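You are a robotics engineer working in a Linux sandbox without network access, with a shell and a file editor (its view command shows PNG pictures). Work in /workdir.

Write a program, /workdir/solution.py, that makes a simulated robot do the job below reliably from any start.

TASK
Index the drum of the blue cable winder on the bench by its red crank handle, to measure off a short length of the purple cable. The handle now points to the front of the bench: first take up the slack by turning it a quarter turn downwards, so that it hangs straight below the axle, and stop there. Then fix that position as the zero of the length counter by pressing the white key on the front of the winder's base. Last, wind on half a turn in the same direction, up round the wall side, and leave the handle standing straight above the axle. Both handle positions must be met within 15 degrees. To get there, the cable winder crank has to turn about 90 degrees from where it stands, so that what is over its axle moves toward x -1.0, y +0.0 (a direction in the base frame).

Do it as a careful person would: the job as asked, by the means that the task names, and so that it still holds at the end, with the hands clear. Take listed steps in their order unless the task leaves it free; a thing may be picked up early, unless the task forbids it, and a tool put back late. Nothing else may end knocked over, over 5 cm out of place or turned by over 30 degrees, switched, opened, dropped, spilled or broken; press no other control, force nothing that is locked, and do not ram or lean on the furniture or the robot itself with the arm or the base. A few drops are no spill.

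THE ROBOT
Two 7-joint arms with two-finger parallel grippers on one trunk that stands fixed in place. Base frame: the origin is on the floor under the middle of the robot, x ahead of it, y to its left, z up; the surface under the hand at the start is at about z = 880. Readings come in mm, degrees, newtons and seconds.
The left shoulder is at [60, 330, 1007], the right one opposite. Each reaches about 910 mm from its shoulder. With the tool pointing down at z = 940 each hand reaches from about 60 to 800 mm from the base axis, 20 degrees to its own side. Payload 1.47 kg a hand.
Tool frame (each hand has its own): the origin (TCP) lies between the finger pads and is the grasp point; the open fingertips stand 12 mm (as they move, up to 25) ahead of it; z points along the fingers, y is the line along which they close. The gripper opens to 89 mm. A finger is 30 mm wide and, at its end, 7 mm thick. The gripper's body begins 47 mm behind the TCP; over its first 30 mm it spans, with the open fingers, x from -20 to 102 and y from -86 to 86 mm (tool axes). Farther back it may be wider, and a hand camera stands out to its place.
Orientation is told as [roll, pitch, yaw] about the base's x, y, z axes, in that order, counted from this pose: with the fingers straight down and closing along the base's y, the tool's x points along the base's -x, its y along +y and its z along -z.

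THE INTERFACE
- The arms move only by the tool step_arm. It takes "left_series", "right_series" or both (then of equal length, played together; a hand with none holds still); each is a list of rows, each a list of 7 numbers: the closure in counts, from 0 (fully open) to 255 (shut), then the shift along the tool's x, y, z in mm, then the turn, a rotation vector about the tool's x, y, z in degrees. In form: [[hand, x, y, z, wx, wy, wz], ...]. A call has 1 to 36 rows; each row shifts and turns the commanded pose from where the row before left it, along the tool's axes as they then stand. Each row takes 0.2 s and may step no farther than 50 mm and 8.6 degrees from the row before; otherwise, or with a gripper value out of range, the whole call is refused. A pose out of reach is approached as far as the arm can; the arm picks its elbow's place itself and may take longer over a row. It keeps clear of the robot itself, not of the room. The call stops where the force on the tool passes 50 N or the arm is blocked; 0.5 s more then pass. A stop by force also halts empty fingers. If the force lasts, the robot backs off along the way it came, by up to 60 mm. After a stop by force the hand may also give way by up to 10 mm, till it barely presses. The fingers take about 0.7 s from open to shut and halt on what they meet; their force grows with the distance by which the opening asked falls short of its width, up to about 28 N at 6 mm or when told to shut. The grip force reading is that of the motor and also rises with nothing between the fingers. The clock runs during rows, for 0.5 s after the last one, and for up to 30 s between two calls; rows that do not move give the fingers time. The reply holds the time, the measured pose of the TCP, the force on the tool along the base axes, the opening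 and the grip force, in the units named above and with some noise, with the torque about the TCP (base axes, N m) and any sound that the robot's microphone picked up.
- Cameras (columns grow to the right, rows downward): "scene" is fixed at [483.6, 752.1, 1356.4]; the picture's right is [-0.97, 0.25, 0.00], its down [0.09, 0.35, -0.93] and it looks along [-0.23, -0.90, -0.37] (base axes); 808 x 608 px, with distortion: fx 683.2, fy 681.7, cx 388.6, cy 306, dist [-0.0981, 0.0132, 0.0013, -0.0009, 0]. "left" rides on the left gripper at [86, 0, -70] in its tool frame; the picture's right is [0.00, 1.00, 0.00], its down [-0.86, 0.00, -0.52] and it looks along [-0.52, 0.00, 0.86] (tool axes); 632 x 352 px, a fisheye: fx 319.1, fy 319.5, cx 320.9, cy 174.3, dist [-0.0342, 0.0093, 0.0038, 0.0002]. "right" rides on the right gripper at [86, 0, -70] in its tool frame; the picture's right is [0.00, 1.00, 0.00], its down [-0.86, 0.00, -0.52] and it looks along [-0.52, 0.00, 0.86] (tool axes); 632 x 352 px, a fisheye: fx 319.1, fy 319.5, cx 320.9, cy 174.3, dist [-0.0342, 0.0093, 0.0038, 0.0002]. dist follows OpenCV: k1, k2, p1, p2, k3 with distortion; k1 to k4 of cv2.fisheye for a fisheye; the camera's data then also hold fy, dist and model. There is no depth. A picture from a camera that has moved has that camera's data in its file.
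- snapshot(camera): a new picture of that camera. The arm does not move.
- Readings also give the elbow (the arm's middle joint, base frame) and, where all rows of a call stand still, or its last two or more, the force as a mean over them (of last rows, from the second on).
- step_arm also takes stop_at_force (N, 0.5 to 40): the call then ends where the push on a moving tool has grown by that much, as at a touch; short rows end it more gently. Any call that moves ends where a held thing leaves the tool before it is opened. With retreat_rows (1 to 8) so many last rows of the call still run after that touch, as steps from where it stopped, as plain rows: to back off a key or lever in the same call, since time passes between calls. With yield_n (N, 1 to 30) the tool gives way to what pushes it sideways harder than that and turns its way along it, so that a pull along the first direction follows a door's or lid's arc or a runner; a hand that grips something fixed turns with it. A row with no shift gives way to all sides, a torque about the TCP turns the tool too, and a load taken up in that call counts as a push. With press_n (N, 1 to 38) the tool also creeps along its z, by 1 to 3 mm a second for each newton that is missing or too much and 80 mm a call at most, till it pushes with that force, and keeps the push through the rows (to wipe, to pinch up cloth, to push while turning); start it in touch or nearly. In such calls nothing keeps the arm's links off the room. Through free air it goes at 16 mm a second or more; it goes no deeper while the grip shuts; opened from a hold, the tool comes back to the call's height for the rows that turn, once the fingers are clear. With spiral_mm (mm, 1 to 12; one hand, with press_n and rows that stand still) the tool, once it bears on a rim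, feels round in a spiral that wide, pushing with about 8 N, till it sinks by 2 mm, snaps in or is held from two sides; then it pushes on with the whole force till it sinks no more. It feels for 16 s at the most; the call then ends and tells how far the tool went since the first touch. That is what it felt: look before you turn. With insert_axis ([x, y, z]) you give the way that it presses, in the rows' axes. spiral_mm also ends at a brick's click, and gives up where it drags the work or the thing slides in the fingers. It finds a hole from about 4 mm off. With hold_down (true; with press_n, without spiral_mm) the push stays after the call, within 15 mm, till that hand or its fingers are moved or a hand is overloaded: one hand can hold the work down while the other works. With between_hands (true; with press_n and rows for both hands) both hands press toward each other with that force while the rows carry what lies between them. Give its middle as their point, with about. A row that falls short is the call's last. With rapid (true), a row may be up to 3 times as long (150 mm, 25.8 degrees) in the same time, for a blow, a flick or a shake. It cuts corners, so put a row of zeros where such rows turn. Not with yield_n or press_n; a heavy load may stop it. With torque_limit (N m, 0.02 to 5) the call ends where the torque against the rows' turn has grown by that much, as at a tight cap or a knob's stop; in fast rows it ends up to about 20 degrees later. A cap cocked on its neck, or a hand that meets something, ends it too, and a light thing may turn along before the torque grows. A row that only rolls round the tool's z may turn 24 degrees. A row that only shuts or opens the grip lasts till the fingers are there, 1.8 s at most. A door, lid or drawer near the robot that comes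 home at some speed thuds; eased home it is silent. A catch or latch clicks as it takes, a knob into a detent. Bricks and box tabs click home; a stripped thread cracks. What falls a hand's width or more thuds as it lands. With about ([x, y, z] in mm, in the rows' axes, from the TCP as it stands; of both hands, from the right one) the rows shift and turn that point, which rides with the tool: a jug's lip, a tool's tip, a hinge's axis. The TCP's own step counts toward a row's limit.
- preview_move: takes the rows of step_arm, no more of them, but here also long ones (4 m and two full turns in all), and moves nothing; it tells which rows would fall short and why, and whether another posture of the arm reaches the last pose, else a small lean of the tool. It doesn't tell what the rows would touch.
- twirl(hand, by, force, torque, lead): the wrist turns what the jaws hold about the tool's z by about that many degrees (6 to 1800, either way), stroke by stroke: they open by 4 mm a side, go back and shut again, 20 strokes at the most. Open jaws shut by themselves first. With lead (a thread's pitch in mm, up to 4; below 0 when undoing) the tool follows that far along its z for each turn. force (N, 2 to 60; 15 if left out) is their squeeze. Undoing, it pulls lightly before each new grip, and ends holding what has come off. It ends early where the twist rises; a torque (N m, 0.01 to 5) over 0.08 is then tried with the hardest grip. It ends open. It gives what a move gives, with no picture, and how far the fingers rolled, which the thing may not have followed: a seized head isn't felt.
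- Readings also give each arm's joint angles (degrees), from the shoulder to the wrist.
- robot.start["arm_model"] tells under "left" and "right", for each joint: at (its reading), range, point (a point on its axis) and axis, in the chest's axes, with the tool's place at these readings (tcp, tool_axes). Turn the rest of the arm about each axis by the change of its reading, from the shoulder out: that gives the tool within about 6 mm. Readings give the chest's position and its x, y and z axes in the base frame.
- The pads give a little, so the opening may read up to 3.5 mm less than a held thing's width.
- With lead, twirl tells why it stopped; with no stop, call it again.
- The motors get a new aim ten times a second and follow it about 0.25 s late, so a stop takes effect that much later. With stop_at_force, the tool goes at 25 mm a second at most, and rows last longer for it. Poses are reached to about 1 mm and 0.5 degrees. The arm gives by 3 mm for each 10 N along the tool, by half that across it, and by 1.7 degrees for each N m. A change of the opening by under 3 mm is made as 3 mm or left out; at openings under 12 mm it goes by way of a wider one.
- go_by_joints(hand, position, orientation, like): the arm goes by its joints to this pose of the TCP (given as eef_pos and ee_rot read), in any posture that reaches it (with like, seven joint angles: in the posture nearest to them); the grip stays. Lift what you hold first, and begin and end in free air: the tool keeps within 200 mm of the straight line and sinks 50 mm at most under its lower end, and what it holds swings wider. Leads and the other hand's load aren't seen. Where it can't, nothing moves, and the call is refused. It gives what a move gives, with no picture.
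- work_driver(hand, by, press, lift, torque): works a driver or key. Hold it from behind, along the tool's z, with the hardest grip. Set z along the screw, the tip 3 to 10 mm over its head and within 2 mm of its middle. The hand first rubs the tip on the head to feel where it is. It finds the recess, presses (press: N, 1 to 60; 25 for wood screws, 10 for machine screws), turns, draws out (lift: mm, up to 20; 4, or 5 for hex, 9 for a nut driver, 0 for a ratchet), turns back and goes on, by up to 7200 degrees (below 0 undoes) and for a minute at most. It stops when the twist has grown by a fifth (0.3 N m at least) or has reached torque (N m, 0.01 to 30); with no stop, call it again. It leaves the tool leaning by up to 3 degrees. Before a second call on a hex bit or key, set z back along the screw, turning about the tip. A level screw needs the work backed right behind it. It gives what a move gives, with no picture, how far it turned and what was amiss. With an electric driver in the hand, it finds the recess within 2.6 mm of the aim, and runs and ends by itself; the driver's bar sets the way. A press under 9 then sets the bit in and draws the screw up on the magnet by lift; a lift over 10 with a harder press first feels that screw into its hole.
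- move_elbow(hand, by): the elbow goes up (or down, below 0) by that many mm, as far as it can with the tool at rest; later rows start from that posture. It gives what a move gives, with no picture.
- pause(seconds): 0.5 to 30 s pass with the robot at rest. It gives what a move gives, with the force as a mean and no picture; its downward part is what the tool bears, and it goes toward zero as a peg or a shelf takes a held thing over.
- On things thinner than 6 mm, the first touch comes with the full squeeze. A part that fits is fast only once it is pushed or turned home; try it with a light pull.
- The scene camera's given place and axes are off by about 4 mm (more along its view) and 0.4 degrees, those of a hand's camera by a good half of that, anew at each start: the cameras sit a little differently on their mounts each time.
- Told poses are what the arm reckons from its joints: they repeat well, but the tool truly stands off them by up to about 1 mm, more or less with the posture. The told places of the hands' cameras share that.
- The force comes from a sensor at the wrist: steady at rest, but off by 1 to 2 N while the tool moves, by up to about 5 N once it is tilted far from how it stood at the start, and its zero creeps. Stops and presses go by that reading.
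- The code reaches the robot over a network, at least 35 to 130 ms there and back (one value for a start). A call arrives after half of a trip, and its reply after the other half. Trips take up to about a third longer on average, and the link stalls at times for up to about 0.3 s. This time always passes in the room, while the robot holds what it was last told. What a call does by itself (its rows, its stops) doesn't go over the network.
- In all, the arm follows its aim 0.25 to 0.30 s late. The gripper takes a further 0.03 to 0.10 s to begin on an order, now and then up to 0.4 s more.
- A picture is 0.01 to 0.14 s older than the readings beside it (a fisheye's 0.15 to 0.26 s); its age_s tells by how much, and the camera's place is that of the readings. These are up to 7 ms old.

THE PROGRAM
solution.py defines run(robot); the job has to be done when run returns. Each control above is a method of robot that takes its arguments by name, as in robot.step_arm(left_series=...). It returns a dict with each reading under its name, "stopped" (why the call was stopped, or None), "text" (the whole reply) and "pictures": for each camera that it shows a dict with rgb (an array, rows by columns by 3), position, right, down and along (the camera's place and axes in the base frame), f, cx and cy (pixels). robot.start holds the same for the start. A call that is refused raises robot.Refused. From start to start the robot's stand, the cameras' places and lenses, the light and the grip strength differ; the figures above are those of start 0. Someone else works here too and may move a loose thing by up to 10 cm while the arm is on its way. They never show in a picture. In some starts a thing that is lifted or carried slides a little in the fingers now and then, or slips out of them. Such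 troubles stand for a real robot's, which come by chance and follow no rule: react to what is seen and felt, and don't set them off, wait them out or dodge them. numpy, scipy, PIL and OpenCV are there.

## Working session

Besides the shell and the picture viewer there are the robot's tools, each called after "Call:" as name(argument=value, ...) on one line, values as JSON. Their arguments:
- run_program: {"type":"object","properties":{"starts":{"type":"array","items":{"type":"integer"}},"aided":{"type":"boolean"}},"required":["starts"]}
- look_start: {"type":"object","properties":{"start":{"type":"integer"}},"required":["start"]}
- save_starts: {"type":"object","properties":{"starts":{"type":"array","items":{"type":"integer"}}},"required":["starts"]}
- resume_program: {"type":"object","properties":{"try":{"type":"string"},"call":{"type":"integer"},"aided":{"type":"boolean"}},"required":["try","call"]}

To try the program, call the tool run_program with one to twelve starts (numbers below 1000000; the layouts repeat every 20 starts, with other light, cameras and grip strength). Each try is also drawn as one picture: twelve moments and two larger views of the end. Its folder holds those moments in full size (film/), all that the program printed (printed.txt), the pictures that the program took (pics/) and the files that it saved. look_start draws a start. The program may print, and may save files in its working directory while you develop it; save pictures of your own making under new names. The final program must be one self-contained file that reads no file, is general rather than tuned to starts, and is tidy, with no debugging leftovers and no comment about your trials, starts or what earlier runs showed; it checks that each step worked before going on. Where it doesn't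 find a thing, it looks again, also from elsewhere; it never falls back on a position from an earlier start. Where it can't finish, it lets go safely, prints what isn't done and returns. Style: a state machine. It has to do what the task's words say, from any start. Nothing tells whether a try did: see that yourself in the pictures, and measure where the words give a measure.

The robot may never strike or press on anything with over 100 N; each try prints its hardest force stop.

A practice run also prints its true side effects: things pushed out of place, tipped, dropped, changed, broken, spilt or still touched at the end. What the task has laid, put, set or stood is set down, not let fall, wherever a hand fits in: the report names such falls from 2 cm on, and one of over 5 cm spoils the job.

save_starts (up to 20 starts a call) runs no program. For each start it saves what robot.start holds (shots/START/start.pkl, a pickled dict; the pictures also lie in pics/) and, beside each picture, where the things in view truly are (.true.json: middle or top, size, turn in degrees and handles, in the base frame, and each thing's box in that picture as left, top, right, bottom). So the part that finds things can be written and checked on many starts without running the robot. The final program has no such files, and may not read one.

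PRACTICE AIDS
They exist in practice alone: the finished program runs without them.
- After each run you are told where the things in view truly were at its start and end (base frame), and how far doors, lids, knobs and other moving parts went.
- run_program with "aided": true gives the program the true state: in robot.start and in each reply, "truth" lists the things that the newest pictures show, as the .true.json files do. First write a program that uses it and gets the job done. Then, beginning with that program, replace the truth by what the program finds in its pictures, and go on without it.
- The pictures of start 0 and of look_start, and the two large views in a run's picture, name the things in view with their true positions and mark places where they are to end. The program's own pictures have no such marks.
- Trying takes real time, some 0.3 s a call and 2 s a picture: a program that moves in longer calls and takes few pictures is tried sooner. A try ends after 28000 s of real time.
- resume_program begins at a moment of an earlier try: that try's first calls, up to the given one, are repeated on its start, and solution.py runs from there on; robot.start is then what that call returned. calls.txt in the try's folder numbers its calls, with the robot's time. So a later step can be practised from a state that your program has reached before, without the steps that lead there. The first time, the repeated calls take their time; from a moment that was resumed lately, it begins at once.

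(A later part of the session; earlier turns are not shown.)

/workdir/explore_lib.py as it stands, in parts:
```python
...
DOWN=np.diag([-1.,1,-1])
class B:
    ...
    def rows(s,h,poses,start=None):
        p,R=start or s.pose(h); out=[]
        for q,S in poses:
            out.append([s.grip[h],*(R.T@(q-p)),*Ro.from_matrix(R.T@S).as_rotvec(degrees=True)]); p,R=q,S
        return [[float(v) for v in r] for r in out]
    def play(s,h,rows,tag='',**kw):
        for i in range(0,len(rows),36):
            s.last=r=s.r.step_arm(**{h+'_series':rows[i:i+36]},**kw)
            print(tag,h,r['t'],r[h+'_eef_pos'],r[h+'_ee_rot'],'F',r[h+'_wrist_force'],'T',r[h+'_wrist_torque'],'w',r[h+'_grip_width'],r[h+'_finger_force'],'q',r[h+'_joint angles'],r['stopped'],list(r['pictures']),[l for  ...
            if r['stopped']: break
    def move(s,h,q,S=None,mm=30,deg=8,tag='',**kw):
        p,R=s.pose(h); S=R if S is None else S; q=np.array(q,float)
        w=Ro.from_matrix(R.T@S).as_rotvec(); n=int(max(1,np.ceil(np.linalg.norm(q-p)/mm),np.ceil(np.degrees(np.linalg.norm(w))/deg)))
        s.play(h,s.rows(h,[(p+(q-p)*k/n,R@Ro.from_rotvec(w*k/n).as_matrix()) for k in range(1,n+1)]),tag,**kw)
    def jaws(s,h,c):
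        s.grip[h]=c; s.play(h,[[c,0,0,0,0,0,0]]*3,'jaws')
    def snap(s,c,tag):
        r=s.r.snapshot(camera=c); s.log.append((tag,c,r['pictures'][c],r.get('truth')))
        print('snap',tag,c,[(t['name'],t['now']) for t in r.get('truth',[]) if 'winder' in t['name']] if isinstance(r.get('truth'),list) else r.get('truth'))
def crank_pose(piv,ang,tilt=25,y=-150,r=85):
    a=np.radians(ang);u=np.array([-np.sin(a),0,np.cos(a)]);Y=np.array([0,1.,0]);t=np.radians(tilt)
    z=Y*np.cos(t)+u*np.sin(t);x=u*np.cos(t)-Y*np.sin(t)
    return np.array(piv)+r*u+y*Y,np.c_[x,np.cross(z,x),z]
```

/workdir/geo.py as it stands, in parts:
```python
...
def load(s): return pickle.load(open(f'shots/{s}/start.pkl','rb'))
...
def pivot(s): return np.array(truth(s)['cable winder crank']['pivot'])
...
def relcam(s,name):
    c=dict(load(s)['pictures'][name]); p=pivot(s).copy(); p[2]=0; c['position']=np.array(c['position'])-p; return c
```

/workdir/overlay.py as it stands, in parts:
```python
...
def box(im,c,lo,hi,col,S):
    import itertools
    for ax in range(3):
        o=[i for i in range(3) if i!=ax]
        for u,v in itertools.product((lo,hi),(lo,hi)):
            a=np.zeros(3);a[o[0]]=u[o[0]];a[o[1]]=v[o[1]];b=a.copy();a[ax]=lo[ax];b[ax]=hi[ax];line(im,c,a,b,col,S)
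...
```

Call:
resume_program(try="runs/002_start0", call=10, aided=true)

```text
start 0: the program ran to its end; ended at 37 s after 22 calls; force stops 0; side effects: none; picture: runs/003_start0/film.png
truly, at the start (base frame, mm): cable winder crank middle [499.0, 78.0, 1062.0], turned to 90.0 degrees (shut 0.0, open 360.0); cable winder zero key middle [445.0, 200.0, 902.0], slid to -0.0 (shut 0.0, open 3.0); worn power lead second plug middle [456.0, 310.0, 897.0], turned -90.0 degrees; worn power lead first plug middle [456.0, 380.0, 897.0], turned -90.0 degrees; power lead second plug middle [456.0, 455.0, 897.0], turned -90.0 degrees
truly, at the end (base frame, mm): cable winder crank middle [500.0, 78.0, 1061.0], turned to 178.4 degrees (shut 0.0, open 360.0); cable winder zero key middle [445.0, 200.0, 902.0], slid to -0.0 (shut 0.0, open 3.0); worn power lead second plug middle [456.0, 310.0, 897.0], turned -90.0 degrees; worn power lead first plug middle [456.0, 380.0, 897.0], turned -90.0 degrees; worn power lead middle [665.0, 345.0, 884.0]; power lead middle [665.0, 490.0, 884.0]
truly, parts that move: cable winder crank turns from 0 (shut) to 360 (open) degrees: 90 at the start, 90 to 178.4 on the way, 178.4 at the end; cable winder zero key slides from 0 (shut) to 3 (open) mm: -0 at the start, -0 to -0 on the way, -0 at the end; crimp press left die slides from 0 (shut) to 7 (open) mm: -0 at the start, -0 to -0 on the way, -0 at the end; crimp press right die slides from 0 (shut) to 7 (open) mm: -0 at the start, -0 to -0 on the way, -0 at the end; crimp press lever turns from 0 (shut) to 75 (open) degrees: -0 at the start, -0 to -0 on the way, -0 at the end; safety tester start key slides from 0 (shut) to 3 (open) mm: -0 at the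 start, -0 to -0 on the way, -0 at the end

turn150 right 23.8 [455.7, -70.2, 989.7] [54.4, -51.9, 42.9] F [-4.8, -2.7, 3.2] T [0.03, -0.13, -0.09] w 24.0 27.6 q [9.1, 6.1, -3.3, 125.2, 69.4, 82.0, 81.3] None [] ["right joints allow a turn about the tool's z of: [90.0, -250.0]"]
turn180 right 25.6 [497.5, -70.0, 977.3] [0.4, -65.3, 90.0] F [-6.5, -3.7, 3.1] T [-0.03, -0.04, 0.37] w 24.0 27.6 q [10.1, 4.9, -2.0, 127.2, 75.9, 68.4, 52.5] None [] ["right joints allow a turn about the tool's z of: [120.0, -220.0]"]
snap bottom right [('cable winder crank', 178.3), ('cable winder zero key', -0.0)]
snap bottom scene [('cable winder crank', 178.3), ('cable winder zero key', -0.0)]
jaws right 28.5 [497.6, -70.0, 977.1] [0.1, -65.3, 90.3] F [-0.1, -0.2, 0.1] T [-0.06, 0.01, 0.03] w 88.7 0.0 q [10.1, 4.8, -2.0, 127.3, 75.9, 68.3, 52.4] None [] ["right joints allow a turn about the tool's z of: [120.0, -220.0]"]
out right 30.1 [501.5, -134.4, 977.1] [0.2, -64.8, 89.5] F [0.2, -0.2, 0.1] T [-0.05, 0.03, 0.07] w 88.7 0.1 q [5.1, 4.4, -6.4, 127.3, 70.4, 74.6, 50.9] None [] ["right joints allow a turn about the tool's z of: [120.0, -220.0]"]
snap out right [('cable winder crank', 178.4), ('cable winder zero key', -0.0)]
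lk left 31.7 [335.0, 240.2, 1125.0] [0.0, 0.1, 0.0] F [0.3, -0.1, 0.1] T [0.01, 0.03, 0.01] w 88.7 0.0 q [57.7, -40.2, -24.2, 121.4, -15.3, 96.0, -142.9] None [] ["left joints allow a turn about the tool's z of: [100.0, -360.0]"]
snap k1 left [('cable winder crank', 178.4), ('cable winder zero key', -0.0)]
jaws left 33.6 [335.2, 240.0, 1124.9] [0.0, 0.1, 0.0] F [0.0, 0.1, 0.0] T [-0.02, 0.0, 0.0] w 0.0 19.0 q [57.7, -40.1, -24.2, 121.4, -15.3, 96.0, -142.9] None [] ["left joints allow a turn about the tool's z of: [100.0, -360.0]"]
lk left 35.2 [415.9, 244.6, 1012.9] [-21.9, -14.8, -0.1] F [0.5, 0.0, 0.6] T [0.02, 0.06, -0.03] w 0.0 18.4 q [57.0, -51.1, -45.2, 146.8, -21.5, 53.5, -155.1] None [] ["left joints allow a turn about the tool's z of: [50.0, -360.0]"]
snap k2 left [('cable winder crank', 178.4), ('cable winder zero key', -0.0)]
snap k2 scene [('cable winder crank', 178.4), ('cable winder zero key', -0.0)]
lk left 36.6 [433.3, 219.3, 949.6] [-21.9, -15.1, -0.1] F [0.6, 0.0, 0.7] T [0.02, 0.1, -0.03] w 0.0 18.6 q [62.3, -42.2, -53.3, 151.8, -23.1, 38.3, -155.4] None [] ["left joints allow a turn about the tool's z of: [50.0, -360.0]"]
snap k3 left [('cable winder crank', 178.4), ('cable winder zero key', -0.0)]
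snap k3 scene [('cable winder crank', 178.4), ('cable winder zero key', -0.0)]
```

```bash
cd /workdir; head -12 runs/003_start0/printed.txt | cut -c1-220; cat runs/003_start0/calls.txt | tail -24 | tr '\n' ';'; python - <<'E'
import cv2,pickle,numpy as np
L=pickle.load(open('runs/003_start0/log.pkl','rb'))
ims=[l[2]['rgb'][:,:,::-1] for l in L if l[1]!='scene'];print([l[:2] for l in L])
sc=[l[2]['rgb'][:,:,::-1] for l in L if l[1]=='scene'][-1][256:608,0:632]
ims.append(sc)
cv2.imwrite('v1.png',np.vstack([np.hstack(ims[i:i+2]) for i in range(0,8,2)]))
E
```

```text
in right 16.9 [414.7, -70.1, 1062.3] [90.0, -0.2, 25.1] F [0.0, -0.2, -0.2] T [-0.03, 0.03, 0.02] w 88.7 0.1 q [6.5, 10.2, -4.9, 121.6, 74.5, 107.8, 135.4] None [] ["right joints allow a turn about the tool's z of: [40.0
snap in right [('cable winder crank', 90.0), ('cable winder zero key', -0.0)]
jaws right 18.8 [414.6, -70.3, 1062.3] [90.0, -0.2, 25.0] F [-0.1, -0.4, 0.0] T [0.2, 0.11, 0.03] w 24.0 28.0 q [6.5, 10.2, -4.9, 121.7, 74.5, 107.8, 135.4] None [] ["right joints allow a turn about the tool's z of: [40.
snap held right [('cable winder crank', 90.1), ('cable winder zero key', -0.0)]
still right 20.1 [414.6, -70.3, 1062.3] [90.0, -0.2, 25.0] F [-0.2, -0.4, 0.0] T [0.19, 0.1, 0.0] w 24.0 28.1 q [6.5, 10.2, -4.9, 121.7, 74.5, 107.8, 135.4] None [] ["right joints allow a turn about the tool's z of: [40.
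turn120 right 22.0 [425.3, -70.0, 1021.4] [76.9, -26.9, 28.3] F [-1.9, -1.7, 3.1] T [0.12, 0.21, 0.11] w 24.0 28.4 q [7.7, 8.3, -4.3, 122.8, 69.2, 96.4, 108.2] None [] ["right joints allow a turn about the tool's z of: [
turn150 right 23.8 [455.7, -70.2, 989.7] [54.4, -51.9, 42.9] F [-4.8, -2.7, 3.2] T [0.03, -0.13, -0.09] w 24.0 27.6 q [9.1, 6.1, -3.3, 125.2, 69.4, 82.0, 81.3] None [] ["right joints allow a turn about the tool's z of: [
turn180 right 25.6 [497.5, -70.0, 977.3] [0.4, -65.3, 90.0] F [-6.5, -3.7, 3.1] T [-0.03, -0.04, 0.37] w 24.0 27.6 q [10.1, 4.9, -2.0, 127.2, 75.9, 68.4, 52.5] None [] ["right joints allow a turn about the tool's z of: [
snap bottom right [('cable winder crank', 178.3), ('cable winder zero key', -0.0)]
snap bottom scene [('cable winder crank', 178.3), ('cable winder zero key', -0.0)]
jaws right 28.5 [497.6, -70.0, 977.1] [0.1, -65.3, 90.3] F [-0.1, -0.2, 0.1] T [-0.06, 0.01, 0.03] w 88.7 0.0 q [10.1, 4.8, -2.0, 127.3, 75.9, 68.3, 52.4] None [] ["right joints allow a turn about the tool's z of: [120.0
out right 30.1 [501.5, -134.4, 977.1] [0.2, -64.8, 89.5] F [0.2, -0.2, 0.1] T [-0.05, 0.03, 0.07] w 88.7 0.1 q [5.1, 4.4, -6.4, 127.3, 70.4, 74.6, 50.9] None [] ["right joints allow a turn about the tool's z of: [120.0, 
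9 13.2 s snapshot;10 15.0 s step_arm;11 16.9 s step_arm;12 16.9 s snapshot;13 18.8 s step_arm;14 18.9 s snapshot;15 20.1 s step_arm;16 22.0 s step_arm;17 23.8 s step_arm;18 25.6 s step_arm;19 25.7 s snapshot;20 25.8 s snapshot;21 28.5 s step_arm;22 30.1 s step_arm;23 30.2 s snapshot;24 31.7 s step_arm;25 31.7 s snapshot;26 33.6 s step_arm;27 35.2 s step_arm;28 35.3 s snapshot;29 35.4 s snapshot;30 36.6 s step_arm;31 36.7 s snapshot;32 36.8 s snapshot;[('in', 'right'), ('held', 'right'), ('bottom', 'right'), ('bottom', 'scene'), ('out', 'right'), ('k1', 'left'), ('k2', 'left'), ('k2', 'scene'), ('k3', 'left'), ('k3', 'scene')]
```

View /workdir/v1.png

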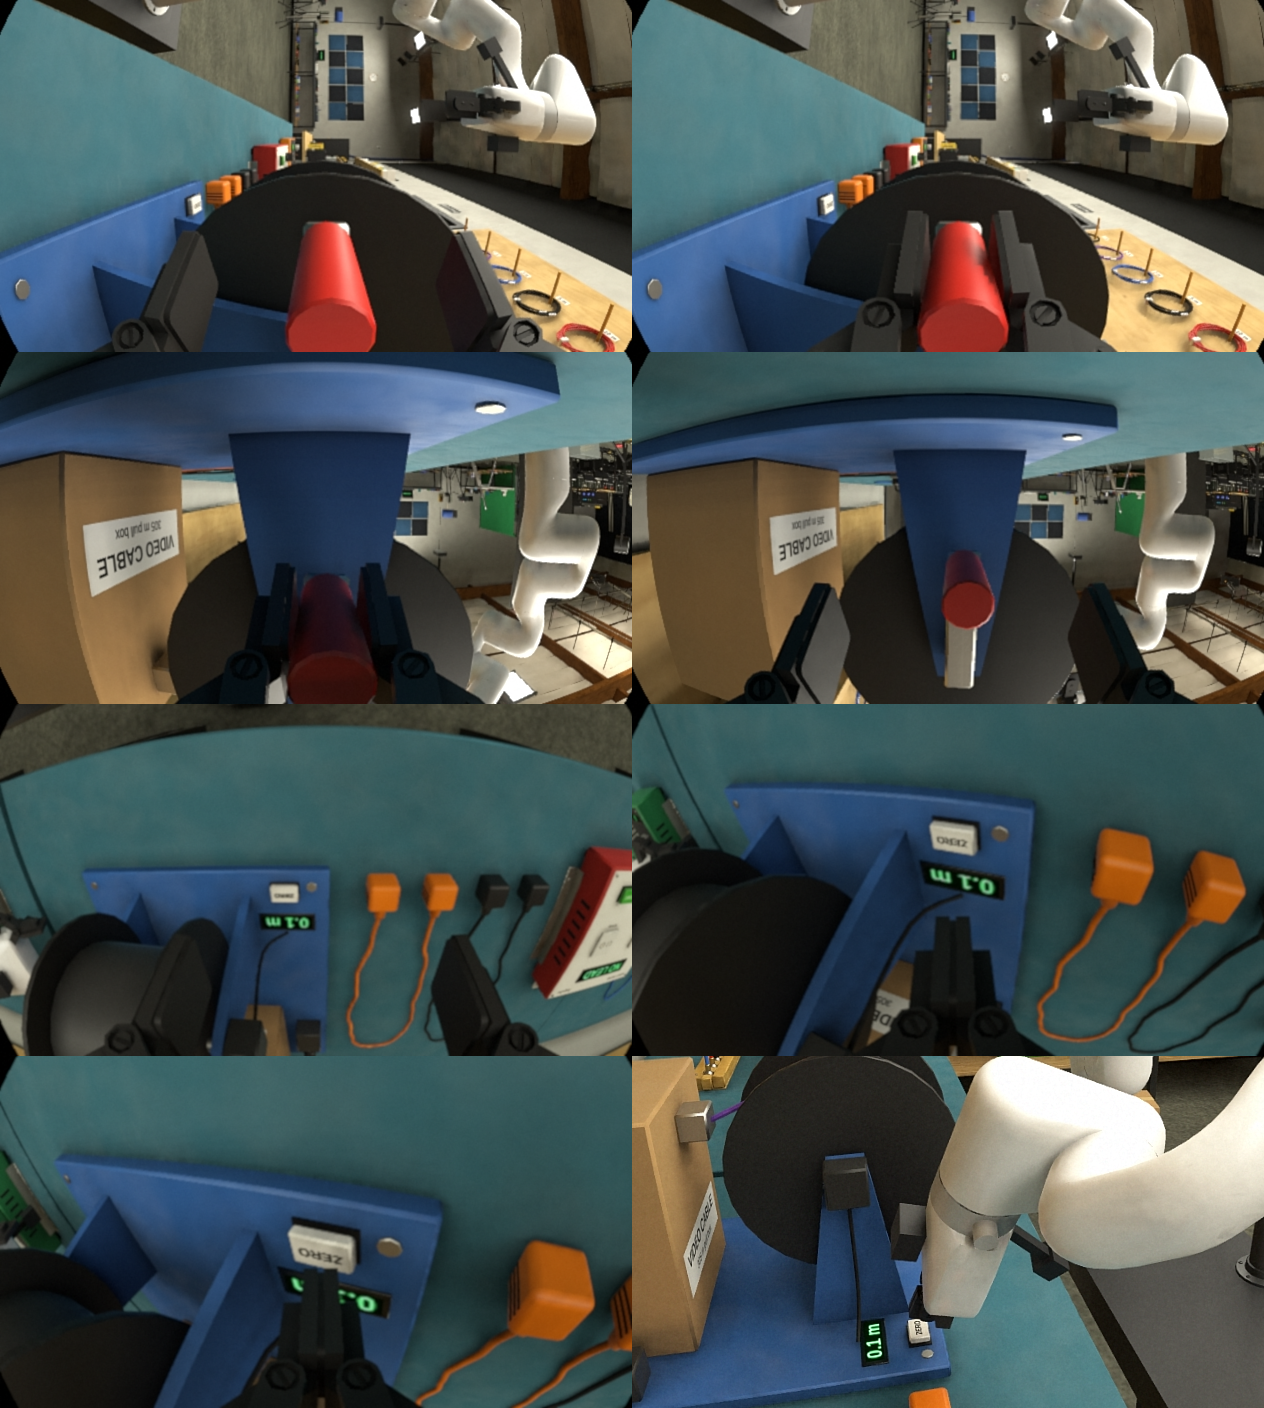

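```bash
cd /workdir; cp explore_lib.py solution.py; cat >> solution.py <<'E'
def run(robot):
    b=B(robot); b.grip['left']=255
    piv=np.array([500,80,1062.]); key=np.array([445,200,905.])
    S=Ro.from_euler('xyz',[-22,-15,0],degrees=True).as_matrix()@DOWN
    tip=S@np.array([12,6,24.])
    b.move('left',key-tip+[0,0,6],S,mm=10,tag='above'); b.snap('left','k0'); b.snap('scene','k0')
    d=S.T@np.array([0,0,-1.])
    for i in range(18):
        r=b.last=robot.step_arm(left_series=[[255,*map(float,d),0,0,0]]+[[255,0,0,0,0,0,0]]*2)
        print(i,r['left_eef_pos'],r['left_wrist_force'],r['left_wrist_torque'],[l for l in r['text'].split('\n') if not l.startswith(('left','right','chest','t:'))],[k for k in r if 'sound' in k or 'hear' in k])
        if i%2: b.snap('left','p%d'%i)
        if r['left_wrist_force'][2]>22: break
    b.snap('scene','pressed')
    b.move('left',key-S[:,2]*120,S,tag='lk'); b.snap('left','k2')
    b.move('left',key+[-110,40,260],DOWN,tag='lk'); b.snap('left','k1')
    b.move('right',*crank_pose(piv,178.4),mm=15,tag='in')
    b.jaws('right',255)
    for a in range(180,360,30):
        b.play('right',b.rows('right',[crank_pose(piv,a+k) for k in range(5,31,5)],crank_pose(piv,a)),'turn%d'%(a+30))
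    b.snap('right','top'); b.snap('scene','top')
    b.jaws('right',0)
    p,R=crank_pose(piv,360,y=-195)
    b.move('right',p+[0,0,40],R,mm=15,tag='out'); b.snap('right','out'); b.snap('left','end')
    pickle.dump(b.log,open('log.pkl','wb'))
E
```

```text
(no output)
```

Call:
resume_program(try="runs/003_start0", call=30, aided=true)

```text
start 0: the program ran to its end; ended at 84 s after 49 calls; force stops 0; side effects: none; picture: runs/004_start0/film.png
truly, at the start (base frame, mm): cable winder crank middle [499.0, 78.0, 1062.0], turned to 90.0 degrees (shut 0.0, open 360.0); cable winder zero key middle [445.0, 200.0, 902.0], slid to -0.0 (shut 0.0, open 3.0); worn power lead second plug middle [456.0, 310.0, 897.0], turned -90.0 degrees; worn power lead first plug middle [456.0, 380.0, 897.0], turned -90.0 degrees; power lead second plug middle [456.0, 455.0, 897.0], turned -90.0 degrees
truly, at the end (base frame, mm): cable winder crank middle [500.0, 78.0, 1063.0], turned to 356.6 degrees (shut 0.0, open 360.0); cable winder zero key middle [445.0, 200.0, 902.0], slid to -0.0 (shut 0.0, open 3.0); worn power lead second plug middle [456.0, 310.0, 897.0], turned -90.0 degrees; worn power lead first plug middle [456.0, 380.0, 897.0], turned -90.0 degrees; converter box middle [786.0, -38.0, 1363.0], turned -87.0 degrees; converter box middle [789.0, -202.0, 1363.0], turned -88.0 degrees; power lead second plug middle [456.0, 455.0, 897.0], turned -90.0 degrees; crimp press left die middle [510.0, -438.0, 987.0], slid to -0.0 (shut 0.0, open 7.0); power lead first plug middle [456.0, 525.0, 897.0], turned -90.0 degrees; converter box middle [787.0, -354.0, 1363.0], turned -93.0 degrees; converter box middle [787.0, 119.0, 1363.0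], turned -92.0 degrees; crimp press right die middle [510.0, -482.0, 987.0], slid to -0.0 (shut 0.0, open 7.0); converter box middle [786.0, 114.0, 1389.0], turned -85.0 degrees; worn power lead middle [665.0, 345.0, 884.0]
truly, parts that move: cable winder crank turns from 0 (shut) to 360 (open) degrees: 90 at the start, 90 to 356.6 on the way, 356.6 at the end; cable winder zero key slides from 0 (shut) to 3 (open) mm: -0 at the start, -0 to 3 on the way, -0 at the end; crimp press left die slides from 0 (shut) to 7 (open) mm: -0 at the start, -0 to -0 on the way, -0 at the end; crimp press right die slides from 0 (shut) to 7 (open) mm: -0 at the start, -0 to -0 on the way, -0 at the end; crimp press lever turns from 0 (shut) to 75 (open) degrees: -0 at the start, -0 to -0 on the way, -0 at the end; safety tester start key slides from 0 (shut) to 3 (open) mm: -0 at the start, -0 to -0 on the way, -0 at the end
the tool's z of: [120.0, -230.0]"]
jaws right 68.2 [498.0, -70.3, 977.3] [3.1, -65.1, 87.1] F [0.4, -0.5, 0.6] T [-0.06, 0.12, 0.41] w 24.0 27.7 q [9.9, 4.8, -1.7, 127.2, 75.6, 68.3, 53.9] None [] ["right joints allow a turn about the tool's z of: [120.0, -230.0]"]
turn210 right 70.0 [539.1, -70.2, 987.0] [-51.4, -53.0, 135.2] F [-4.3, -1.9, 0.0] T [0.01, 0.02, 0.21] w 24.0 28.4 q [10.5, 4.4, -0.5, 127.8, 87.3, 59.2, 22.4] None [] ["right joints allow a turn about the tool's z of: [150.0, -190.0]"]
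turn240 right 71.8 [570.8, -70.2, 1015.9] [-75.0, -28.5, 151.2] F [-4.4, -2.1, -2.1] T [-0.11, 0.13, 0.29] w 24.0 27.8 q [10.3, 4.5, 0.0, 127.8, 102.1, 57.8, -12.7] None [] ["right joints allow a turn about the tool's z of: [180.0, -160.0]"]
turn270 right 73.7 [584.9, -70.3, 1057.9] [-89.1, -1.1, 154.9] F [-0.8, -1.2, -8.7] T [-0.12, -0.19, 0.1] w 24.0 27.7 q [9.3, 4.5, -0.5, 128.4, 114.0, 65.2, -46.9] None [] ["right joints allow a turn about the tool's z of: [220.0, -120.0]"]
turn300 right 75.5 [575.4, -70.7, 1102.3] [-102.6, 25.8, 151.8] F [-1.2, -2.4, -8.9] T [-0.25, -0.18, 0.13] w 24.0 28.2 q [8.0, 4.7, -1.3, 129.6, 119.2, 78.1, -76.7] None [] ["right joints allow a turn about the tool's z of: [250.0, -90.0]"]
turn330 right 77.3 [545.6, -70.5, 1134.8] [-124.1, 50.7, 138.2] F [2.2, -2.3, -6.8] T [-0.47, 0.08, 0.01] w 24.0 27.6 q [6.6, 6.1, -2.3, 129.9, 117.5, 93.1, -104.5] None [] ["right joints allow a turn about the tool's z of: [280.0, -70.0]"]
turn360 right 79.2 [504.6, -70.8, 1148.1] [-175.5, 65.2, 93.6] F [3.7, -3.5, -6.2] T [-0.2, 0.19, -0.04] w 24.0 28.1 q [5.5, 8.1, -3.5, 128.5, 110.1, 105.8, -132.5] None [] ["right joints allow a turn about the tool's z of: [300.0, -40.0]"]
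snap top right [('cable winder crank', 356.6), ('cable winder zero key', -0.0)]
snap top scene [('cable winder crank', 356.6), ('cable winder zero key', -0.0)]
jaws right 82.0 [504.5, -70.8, 1148.4] [-175.3, 65.4, 94.0] F [0.1, -0.2, 0.2] T [-0.13, 0.04, 0.07] w 88.4 0.1 q [5.4, 8.2, -3.5, 128.3, 109.8, 105.8, -132.2] None [] ["right joints allow a turn about the tool's z of: [300.0, -40.0]"]
out right 83.5 [498.3, -113.2, 1185.5] [179.6, 64.6, 89.9] F [0.1, -0.2, 0.0] T [-0.1, 0.03, 0.07] w 88.4 0.1 q [2.0, 4.6, -6.2, 127.7, 107.1, 110.3, -128.4] None [] ["right joints allow a turn about the tool's z of: [300.0, -40.0]"]
snap out right [('cable winder crank', 356.6), ('cable winder zero key', -0.0)]
snap end left [('cable winder crank', 356.6), ('cable winder zero key', -0.0)]
```

```bash
cd /workdir; head -36 runs/004_start0/printed.txt | cut -c1-170;  python - <<'E'
import cv2,pickle,numpy as np
L=pickle.load(open('runs/004_start0/log.pkl','rb'))
D={(l[0],l[1]):l[2]['rgb'][:,:,::-1] for l in L};print(list(D))
ims=[D['k0','left'],D['pressed','scene'][256:608,0:632],D['k2','left'],D['k1','left'],D['out','right'],D['top','scene'][50:402,0:632]]
cv2.imwrite('v1.png',np.vstack([np.hstack(ims[i:i+2]) for i in range(0,6,2)]))
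E
```

```text
above left 37.9 [451.3, 203.4, 938.7] [-21.9, -15.2, 0.0] F [0.4, 0.1, 0.6] T [0.02, 0.07, -0.03] w 0.0 19.3 q [68.2, -36.7, -57.5, 149.7, -21.3, 33.7, -155.7] None [] ["
snap k0 left [('cable winder crank', 178.4), ('cable winder zero key', -0.0)]
snap k0 scene [('cable winder crank', 178.4), ('cable winder zero key', -0.0)]
0 [450.8, 203.4, 937.3] [0.4, 0.1, 0.5] [-0.01, 0.07, -0.03] [] []
1 [451.0, 203.4, 936.3] [0.3, 0.2, 0.6] [0.0, 0.06, -0.02] [] []
snap p1 left [('cable winder crank', 178.4), ('cable winder zero key', -0.0)]
2 [451.1, 203.7, 935.5] [0.4, 0.2, 0.7] [0.01, 0.08, -0.02] [] []
3 [450.9, 203.4, 934.5] [0.4, 0.1, 0.6] [0.02, 0.07, -0.02] [] []
snap p3 left [('cable winder crank', 178.4), ('cable winder zero key', -0.0)]
4 [451.0, 203.5, 933.4] [0.3, 0.2, 0.5] [0.0, 0.06, -0.02] [] []
5 [450.2, 203.7, 932.6] [0.4, 0.1, 0.7] [0.02, 0.08, -0.02] [] []
snap p5 left [('cable winder crank', 178.4), ('cable winder zero key', -0.0)]
6 [450.4, 203.8, 931.6] [0.7, 0.4, 1.4] [0.01, 0.05, -0.02] [] []
7 [450.1, 203.7, 930.6] [0.6, -0.2, 2.2] [0.02, 0.08, -0.02] [] []
snap p7 left [('cable winder crank', 178.4), ('cable winder zero key', 0.9)]
8 [450.3, 203.7, 929.6] [0.6, -0.3, 2.7] [0.01, 0.08, -0.02] [] []
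9 [450.2, 203.8, 929.2] [0.7, -0.5, 3.1] [0.02, 0.09, -0.01] ['heard: click'] ['heard']
snap p9 left [('cable winder crank', 178.4), ('cable winder zero key', 2.2)]
10 [450.2, 203.8, 927.8] [0.5, -0.4, 4.0] [0.02, 0.1, -0.01] [] []
11 [450.3, 203.8, 927.5] [-0.2, -0.1, 5.3] [0.0, 0.12, -0.02] [] []
snap p11 left [('cable winder crank', 178.4), ('cable winder zero key', 3.0)]
12 [450.3, 203.8, 927.3] [-0.9, 0.2, 7.5] [0.0, 0.19, -0.04] [] []
13 [450.4, 203.9, 927.4] [-1.9, 0.5, 9.6] [0.0, 0.23, -0.05] [] []
snap p13 left [('cable winder crank', 178.4), ('cable winder zero key', 3.0)]
14 [450.4, 203.9, 927.4] [-2.0, 0.5, 9.6] [0.0, 0.22, -0.04] [] []
15 [450.4, 203.9, 927.3] [-3.0, 0.8, 11.7] [-0.01, 0.25, -0.04] [] []
snap p15 left [('cable winder crank', 178.4), ('cable winder zero key', 3.0)]
16 [450.4, 203.9, 927.2] [-3.9, 0.9, 13.7] [0.0, 0.31, -0.05] [] []
17 [450.4, 203.9, 927.2] [-4.9, 1.2, 15.7] [-0.02, 0.33, -0.05] [] []
snap p17 left [('cable winder crank', 178.4), ('cable winder zero key', 3.0)]
snap pressed scene [('cable winder crank', 178.4), ('cable winder zero key', 3.0)]
lk left 62.7 [415.3, 244.6, 1005.9] [-22.0, -15.2, 0.1] F [0.4, 0.0, 1.0] T [0.03, 0.08, -0.01] w 0.0 18.8 q [56.5, -51.2, -45.5, 148.1, -22.0, 52.0, -155.1] None [] ["le
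snap k2 left [('cable winder crank', 178.4), ('cable winder zero key', -0.0)]
lk left 64.6 [335.7, 240.0, 1164.5] [-0.1, 0.1, 0.2] F [0.0, 0.4, 0.1] T [-0.07, 0.0, 0.0] w 0.0 19.0 q [57.7, -37.1, -23.2, 113.0, -14.0, 101.4, -143.9] None [] ["left j
snap k1 left [('cable winder crank', 178.4), ('cable winder zero key', -0.0)]
in right 66.3 [498.2, -70.3, 977.4] [3.1, -65.0, 87.0] F [0.2, 0.0, 0.4] T [-0.1, 0.02, 0.06] w 88.7 0.1 q [9.9, 4.8, -1.7, 127.2, 75.6, 68.2, 54.0] None [] ["right joint
[('k0', 'left'), ('k0', 'scene'), ('p1', 'left'), ('p3', 'left'), ('p5', 'left'), ('p7', 'left'), ('p9', 'left'), ('p11', 'left'), ('p13', 'left'), ('p15', 'left'), ('p17', 'left'), ('pressed', 'scene'), ('k2', 'left'), ('k1', 'left'), ('top', 'right'), ('top', 'scene'), ('out', 'right'), ('end', 'left')]
```

View /workdir/v1.png

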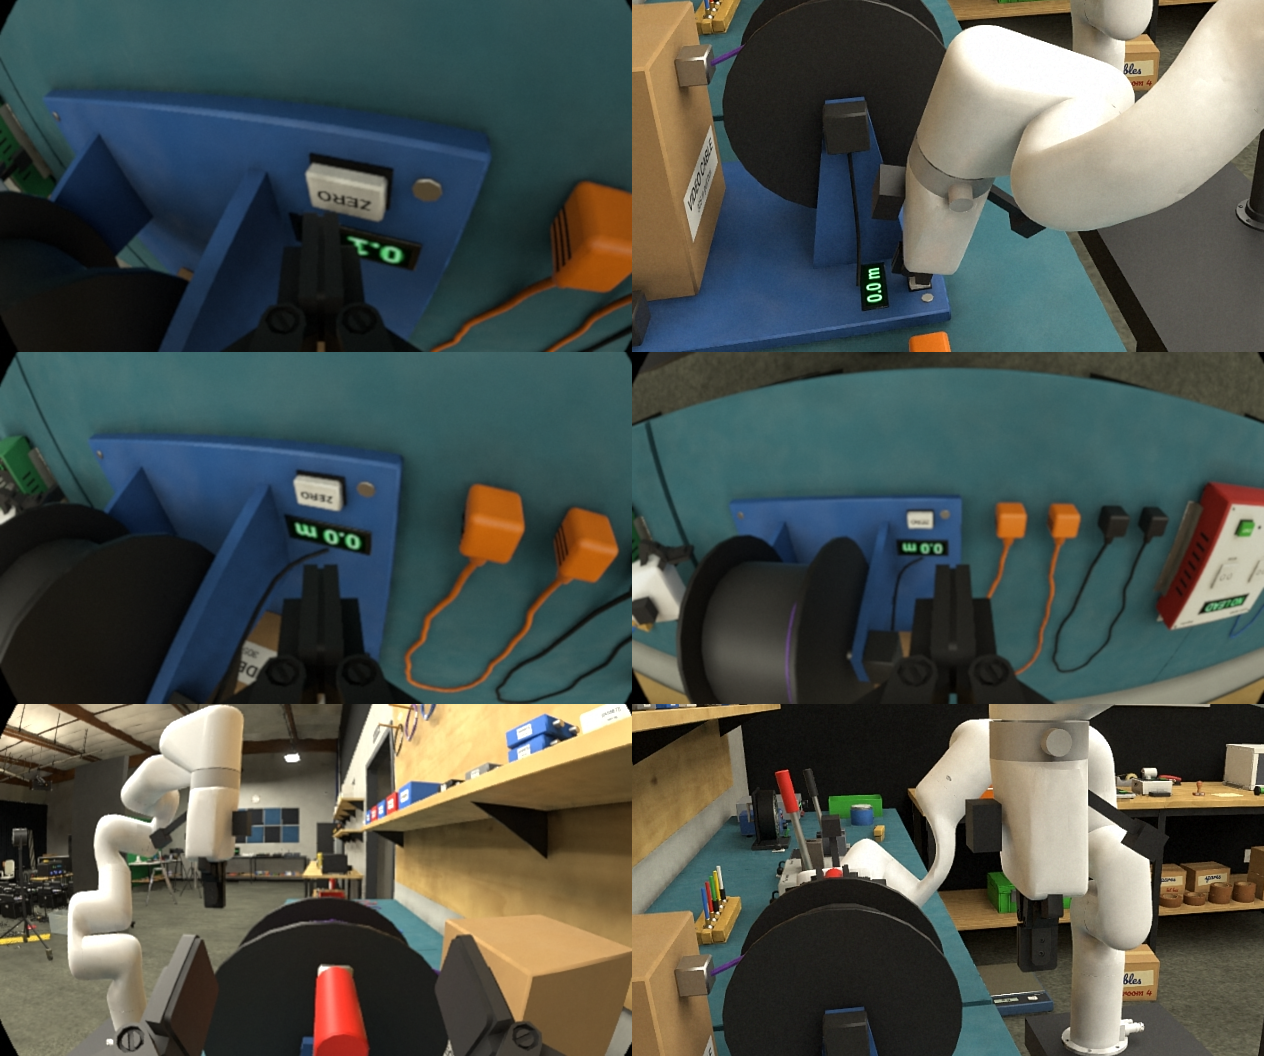

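```bash
cd /workdir; cat > vision.py <<'E'
import cv2
import numpy as np
from scipy.optimize import least_squares
from scipy.spatial.transform import Rotation

BENCH_Z = 880.0
HANDLE_RADIUS, HANDLE_LENGTH = 12.0, 75.0
KEY_SIZE = np.array([20.0, 28.0, 6.0])
UP = np.array([0.0, 0.0, 1.0])


def unit(v):
    return v / np.linalg.norm(v, axis=-1, keepdims=True)


def about(axis, degrees):
    return Rotation.from_euler(axis, degrees, degrees=True).as_matrix()


class Picture:
    """A hand camera's picture with its fisheye geometry."""

    def __init__(self, data):
        self.rgb = np.asarray(data["rgb"], np.uint8)
        self.hsv = cv2.cvtColor(self.rgb, cv2.COLOR_RGB2HSV)
        self.position = np.array(data["position"], float)
        self.axes = np.array([data["right"], data["down"], data["along"]], float)
        self.focal = data["f"]
        self.matrix = np.array([[data["f"], 0, data["cx"]], [0, data["fy"], data["cy"]], [0, 0, 1.0]])
        self.dist = np.array(data["dist"], float)

    def rays(self, pixels):
        flat = cv2.fisheye.undistortPoints(np.array(pixels, float).reshape(-1, 1, 2), self.matrix, self.dist)[:, 0]
        return unit(np.column_stack([flat, np.ones(len(flat))]) @ self.axes)

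    def pixels(self, points):
        local = (np.reshape(points, (-1, 3)) - self.position) @ self.axes.T
        return cv2.fisheye.distortPoints((local[:, :2] / local[:, 2:])[:, None], self.matrix, self.dist)[:, 0]

    def red(self):
        hue, sat, val = cv2.split(self.hsv)
        return ((hue < 7) | (hue > 160)) & (sat > 110) & (val > 25)

    def blue(self):
        hue, sat, val = cv2.split(self.hsv)
        return (hue > 103) & (hue < 122) & (sat > 110) & (val > 25)

    def white(self):
        """Pixels that are nearly colourless and much paler than the blue base."""
        pale = self.rgb.min(axis=2)
        blue = self.blue()
        level = 0.75 * np.median(self.hsv[..., 2][blue]) if blue.any() else 128
        return (pale > level) & (self.hsv[..., 1] < 90)


class Outline:
    """A blob's convex outline, as its extent in a fan of directions round the line of sight."""

    FAN = np.radians(np.arange(0, 360, 15))

    def __init__(self, picture, contour):
        self.picture = picture
        rays = picture.rays(contour)
        self.sight = unit(rays.mean(axis=0))
        first = unit(np.cross(picture.axes[1], self.sight))
        self.fan = np.outer(first, np.cos(self.FAN)) + np.outer(np.cross(self.sight, first), np.sin(self.FAN))
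        self.extent = self.extent_of(rays) + 0.5

    def extent_of(self, rays):
        depth = np.maximum(rays @ self.sight, 1e-6)
        return self.picture.focal * (rays @ self.fan / depth[:, None]).max(axis=0)

    def misfit(self, points):
        return self.extent_of(points - self.picture.position) - self.extent

    def guess(self, length):
        """Where a thing of this length would stand to look so large."""
        half = len(self.FAN) // 2
        span = (self.extent[:half] + self.extent[half:]).max()
        return self.picture.position + self.sight * self.picture.focal * length / span


def outlines(picture, mask, min_blue):
    """Outlines of the mask's whole blobs that have this share of the winder's blue around them."""
    mask = cv2.morphologyEx(mask.astype(np.uint8), cv2.MORPH_CLOSE, np.ones((3, 3), np.uint8))
    blue = picture.blue()
    height, width = mask.shape
    found = []
    for contour in cv2.findContours(mask, cv2.RETR_EXTERNAL, cv2.CHAIN_APPROX_NONE)[0]:
        x, y, w, h = cv2.boundingRect(contour)
        if cv2.contourArea(contour) < 60 or x == 0 or y == 0 or x + w == width or y + h == height:
            continue
        pad = max(w, h) // 2
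        if blue[max(y - pad, 0):y + h + pad, max(x - pad, 0):x + w + pad].mean() >= min_blue:
            found.append(Outline(picture, contour))
    return found


def handle_shape():
    turn = np.linspace(0, 2 * np.pi, 32, endpoint=False)
    return np.array([[HANDLE_RADIUS * np.cos(a), end * HANDLE_LENGTH / 2, HANDLE_RADIUS * np.sin(a)]
                     for a in turn for end in (-1, 1)])


def key_shape():
    return np.array([[x, y, z] for x in (-0.5, 0.5) for y in (-0.5, 0.5) for z in (-1.0, 0.0)]) * KEY_SIZE


def fit(shape, seen, place, yaw, yaw_weight=0.05):
    """The place and yaw at which the shape best fills the outlines, and the mean misfit in pixels."""
    def misfits(p):
        points = shape @ about("z", p[3]).T + p[:3]
        return np.concatenate([o.misfit(points) for o in seen] + [[yaw_weight * (p[3] - yaw)]])

    best = least_squares(misfits, np.append(place, yaw), loss="soft_l1")
    return best.x[:3], best.x[3], np.abs(best.fun[:-1]).mean()
E
cat > tv.py <<'E'
from vision import *
import geo,pickle
np.set_printoptions(precision=1,suppress=True,linewidth=160)
for s in range(20):
    d=geo.load(s);piv=geo.pivot(s)
    P=Picture(d['pictures']['right']);out=[]
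    for o in outlines(P,P.red(),0.0):
        p,y,e=fit(handle_shape(),[o],o.guess(78),0)
        if e<3 or np.linalg.norm(p-piv-[-85,-140,0])<60: out.append(f'{p-piv-[-85,-139.5,0]} y{y:.1f} e{e:.2f}')
    print(s,'H',len(outlines(P,P.red(),0.05)),' | '.join(out))
for s in range(20):
    d=geo.load(s);piv=geo.pivot(s)
    P=Picture(d['pictures']['left']);out=[]
    for o in outlines(P,P.white(),0.1):
        p,y,e=fit(key_shape(),[o],o.guess(34),0,1)
        out.append(f'{p-piv-[-55,120,-157]} y{y:.1f} e{e:.2f}')
    print(s,'K',' | '.join(out))
E
python tv.py
```

```text
0 H 1 [  21.5 -288.8  204. ] y38.5 e1.71 | [-4.7  1.3  6.7] y0.4 e0.33
1 H 1 [ 452.9 -903.7   26.1] y5.9 e2.22 | [-5.1 -4.   7.7] y0.4 e0.40
2 H 1 [-3.1 -4.5  3.3] y-0.7 e0.39
3 H 1 [  78.8 -366.5  161.4] y38.6 e1.13 | [-0.9 -1.4  5.2] y-0.5 e0.34
4 H 1 [-0.6 -3.9  0.5] y-0.3 e0.52
5 H 1 [-1.2 -4.6  0.8] y-0.5 e0.30
6 H 1 [-0.9 -1.1  2. ] y-0.5 e0.40
7 H 1 [  32.6 -296.   197.6] y37.4 e1.87 | [-1.2 -4.4  2.2] y-0.3 e0.29
8 H 1 [-1.6 -1.4  3.9] y-0.0 e0.39
9 H 1 [-6.9 -1.1  6.4] y0.2 e0.40
10 H 1 [  11.  -281.1  200.1] y38.9 e2.11 | [-2.7 -1.3  7. ] y-0.3 e0.40
11 H 1 [-2.2 -3.6  0.2] y-0.2 e0.53
12 H 1 [ 0.3 -1.   1.1] y-0.3 e0.36
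13 H 1 [  25.1 -297.6  184.7] y39.1 e1.58 | [-1.7 -3.4  0.7] y0.2 e0.43
14 H 1 [ 1.6 -0.4  2.9] y-0.3 e0.36
15 H 1 [  58.3 -332.7  175.1] y38.6 e1.49 | [-0.7 -2.4  2.2] y-0.8 e0.31
16 H 1 [-0.2 -1.7  0.9] y0.5 e0.34
17 H 1 [-4.4 -0.7  4.7] y0.1 e0.39
18 H 1 [  37.6 -317.7  189.3] y38.8 e2.00 | [-2.9 -6.3  5.7] y-0.6 e0.32
19 H 1 [ 0.7 -0.  -1.6] y0.0 e0.49
0 K [-13.1   1.3  24. ] y0.2 e0.37
1 K [-8.4 -3.3 12.1] y-0.2 e0.39
2 K [-12.5   0.3  16.7] y-0.0 e0.36
3 K [-13.2   0.9  19.3] y0.0 e0.23
4 K [-12.    0.   23.3] y-0.2 e0.45
5 K [145.4 -56.5 122.4] y-0.1 e2.32 | [-12.6  -6.8  13.8] y-0.2 e0.36
6 K [-7.1  0.1 10.3] y0.1 e0.34
7 K [-13.    1.3  18.8] y0.3 e0.29
8 K [-14.    0.1  22.9] y-0.1 e0.24
9 K [-6.6  1.3 13.1] y-0.2 e0.33
10 K [-9.9  0.1 27.8] y-0.2 e0.36
11 K [-13.2   7.1  25.6] y0.1 e0.31
12 K [-16.   -3.   25.6] y-0.2 e0.24
13 K [-11.   -1.4  19.4] y-0.1 e0.29
14 K [-3.1 -2.1  8.6] y-0.1 e0.31
15 K [-5.1 -2.5 14.9] y0.0 e0.40
16 K [-8.9 -4.7  7.7] y0.2 e0.26
17 K [-11.    1.9  23.5] y0.2 e0.37
18 K [-15.6   3.7  29.3] y0.2 e0.38
19 K [-13.3   6.8  22.5] y0.2 e0.48
```

```bash
cd /workdir; cat > cal.py <<'E'
from vision import *
import geo,pickle
np.set_printoptions(precision=2,suppress=True,linewidth=160)
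K=[];H=[]
for s in range(20):
    d=geo.load(s);piv=geo.pivot(s)
    P=Picture(d['pictures']['left']);k=piv+[-55,120,-157]
    K.append((min(outlines(P,P.white(),0.1),key=lambda o:-o.sight@unit(k-P.position)),k))
    P=Picture(d['pictures']['right']);H.append((outlines(P,P.red(),0.05)[0],piv+[-85,-140,0]))
L=pickle.load(open('runs/003_start0/log.pkl','rb'))+pickle.load(open('runs/004_start0/log.pkl','rb'))+pickle.load(open('runs/002_start0/log.pkl','rb'))
K2=[]
for tag,c,data,tr in L:
    if c=='left' and tag in('k1','k2','k3'):
        P=Picture(data);k=np.array([445,200,905.])
        K2.append((min(outlines(P,P.white(),0.1),key=lambda o:-o.sight@unit(k-P.position)),k))
def cal(S,shape,x0):
    def f(x):
        r=[]
        for o,k in S:
            m=o.misfit(shape(x)+k)+x[-1];A=np.c_[np.cos(o.FAN),np.sin(o.FAN)]
            r.append(m-A@np.linalg.lstsq(A,m,rcond=None)[0])
        return np.concatenate(r)
    r=least_squares(f,x0);print(r.x,np.abs(r.fun).mean())
cal(K,lambda x:key_shape()/KEY_SIZE*x[:3],[20,28,6,0.])
cal(K+K2*4,lambda x:key_shape()/KEY_SIZE*x[:3],[20,28,6,0.])
cal(H,lambda x:handle_shape()*[x[0]/12,x[1]/75,x[0]/12],[12,75,0.])
for tag,c,data,tr in L:
    if c=='right':
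        P=Picture(data);a=np.radians([t['now'] for t in tr if t['name']=='cable winder crank'][0]);h=np.array([500-85*np.sin(a),-60,1062+85*np.cos(a)])
        print(tag,[(p-h,round(y,1),round(e,2)) for p,y,e in (fit(handle_shape(),[o],h,0,1) for o in outlines(P,P.red(),0)) if e<3])
E
python cal.py
```

```text
[17.42 26.59  1.98  1.75] 0.2740825893048563
[19.29 29.74  5.38  0.51] 0.33903202724963194
[10.77 74.73  1.5 ] 0.4252609415792141
in [(array([243.45, 204.01, 417.03]), np.float64(-27.9), np.float64(1.18)), (array([141.02, 357.16, 222.12]), np.float64(34.9), np.float64(2.59)), (array([-32.27, 198.93, -50.47]), np.float64(6.0), np.float64(1.75))]
held [(array([244.4 , 205.35, 418.9 ]), np.float64(-28.3), np.float64(1.2)), (array([-33.99, 175.6 , -45.5 ]), np.float64(4.2), np.float64(1.88))]
bottom [(array([-52.34, 545.54, 164.25]), np.float64(-3.6), np.float64(0.78))]
out [(array([-3.1 ,  2.65,  4.63]), np.float64(0.5), np.float64(0.69))]
top [(array([106.65, 374.83, 136.06]), np.float64(-6.3), np.float64(0.94))]
out [(array([ 12.5 , 572.79, -23.99]), np.float64(23.2), np.float64(1.29)), (array([100.03, 337.49, 155.18]), np.float64(-8.4), np.float64(0.98))]
a [(array([-2.56,  1.05,  5.82]), np.float64(-0.3), np.float64(0.29))]
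b [(array([-1.66,  1.85,  2.33]), np.float64(-0.2), np.float64(0.36))]
c [(array([109.62, 305.15, 223.99]), np.float64(-8.1), np.float64(0.92)), (array([ 95.02, 420.28, 218.92]), np.float64(-10.2), np.float64(0.57)), (array([-0.49, -1.47,  3.17]), np.float64(1.6), np.float64(0.62)), (array([-12.04, 517.45,  43.33]), np.float64(18.3), np.float64(1.58)), (array([-33.58, 337.35, -19.48]), np.float64(0.1), np.float64(0.82))]
d [(array([180.7 ,  56.06, 318.8 ]), np.float64(-24.9), np.float64(1.29)), (array([235.63, 155.22, 403.86]), np.float64(-25.2), np.float64(1.26)), (array([ -2.82, -11.6 ,   3.  ]), np.float64(-0.4), np.float64(0.48)), (array([-32.54, 132.66, -49.57]), np.float64(4.2), np.float64(1.76))]
```

```bash
cd /workdir; sed -i 's/self.extent_of(rays) + 0.5/self.extent_of(rays)/; s/12.0, 75.0/12.0, 76.0/; s/20.0, 28.0, 6.0/20.0, 30.0, 6.0/' vision.py; python tv.py | awk '{print}' | sed 's/\[ *[0-9.-]* -[23][0-9][0-9][^|]*| //' | paste - - ; python - <<'E'
from overlay import *
import pickle
L=pickle.load(open('runs/002_start0/log.pkl','rb'))
def rel(c): c=dict(c);c['position']=np.array(c['position'])-[500,80,0];return c
ims=[]
for c,crop in ((rel(L[0][2]),(0,90,200,270)),(rel(L[1][2]),(0,30,200,210)),(relcam(11,'scene'),(395,220,595,400))):
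    S=2.5
    im=cv2.resize(c['rgb'][:,:,::-1],None,fx=S,fy=S,interpolation=cv2.INTER_CUBIC)
    box(im,c,[-15,-500,955],[35,-475,1005],(0,255,255),S)
    box(im,c,[-95,-635,890],[115,-445,955],(255,0,255),S)
    x0,y0,x1,y1=[int(v*S) for v in crop];ims.append(im[y0:y1,x0:x1])
cv2.imwrite('v1.png',np.hstack(ims))
E
```

```text
0 H 1 [ 0.1  1.3 -0.8] y0.3 e0.35	1 H 1 [  530.1 -1011.8     1.7] y2.8 e2.15 | [-1.  -3.8  2.6] y0.3 e0.41
2 H 1 [ 1.  -3.2 -2.5] y-0.7 e0.38	3 H 1 [  88.  -379.3  158.2] y38.7 e1.16 | [ 2.5 -0.2 -0.2] y-0.5 e0.33
4 H 1 [ 1.7 -3.7 -3.2] y-0.2 e0.50	5 H 1 [ 3.8 -3.3 -5.3] y-0.5 e0.31
6 H 1 [ 2.7 -0.7 -3.9] y-0.4 e0.39	7 H 1 [ 2.3 -3.3 -4.3] y-0.2 e0.30
8 H 1 [ 1.  -0.6 -0.4] y-0.0 e0.38	9 H 1 [-2.3  0.3  1. ] y0.2 e0.41
10 H 1 [ 1.4 -0.2  0.7] y-0.3 e0.39	11 H 1 [ 0.3 -3.8 -3.5] y-0.2 e0.54
12 H 1 [ 2.8 -0.  -2.6] y-0.3 e0.34	13 H 1 [ 2.8 -3.  -5.6] y0.1 e0.43
14 H 1 [ 5.5  0.7 -1.9] y-0.3 e0.37	15 H 1 [ 2.7 -1.3 -3.7] y-0.7 e0.30
16 H 1 [ 7.2 -1.2 -7.6] y0.4 e0.35	17 H 1 [-1.  -0.2  0.1] y0.0 e0.39
18 H 1 [ 0.7 -5.  -0.4] y-0.5 e0.30	19 H 1 [ 3.8  0.4 -7.4] y0.1 e0.48
0 K [ 3.7 -0.8 -6.8] y0.2 e0.26	1 K [ 10.3  -3.8 -20.9] y-0.2 e0.32
2 K [ -0.7   0.3 -14.5] y-0.0 e0.23	3 K [ 10.1   0.4 -24.8] y0.0 e0.15
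4 K [ 2.9  0.3 -5.6] y-0.3 e0.41	5 K [194.6 -59.4  87. ] y-0.2 e2.38 | [ 13.6  -4.4 -26.6] y-0.2 e0.28
6 K [  6.6  -4.  -21.8] y0.1 e0.23	7 K [  3.1  -2.9 -14.6] y0.3 e0.24
8 K [ 10.2   2.3 -19.8] y-0.1 e0.19	9 K [ 11.6   2.3 -20.1] y-0.2 e0.22
10 K [  9.6   1.8 -11.3] y-0.1 e0.30	11 K [ 1.5  4.3 -6.1] y0.1 e0.22
12 K [  6.9   0.3 -15.2] y-0.2 e0.22	13 K [  8.8  -4.5 -13. ] y-0.2 e0.24
14 K [ 16.9  -0.7 -30.2] y-0.1 e0.22	15 K [  8.2  -2.  -17.3] y0.0 e0.30
16 K [ 11.4  -6.9 -28.7] y0.1 e0.17	17 K [  9.7   0.2 -16.8] y0.2 e0.30
18 K [-1.2  1.2 -4. ] y0.2 e0.29	19 K [ 1.7  3.  -6.9] y0.2 e0.37
```

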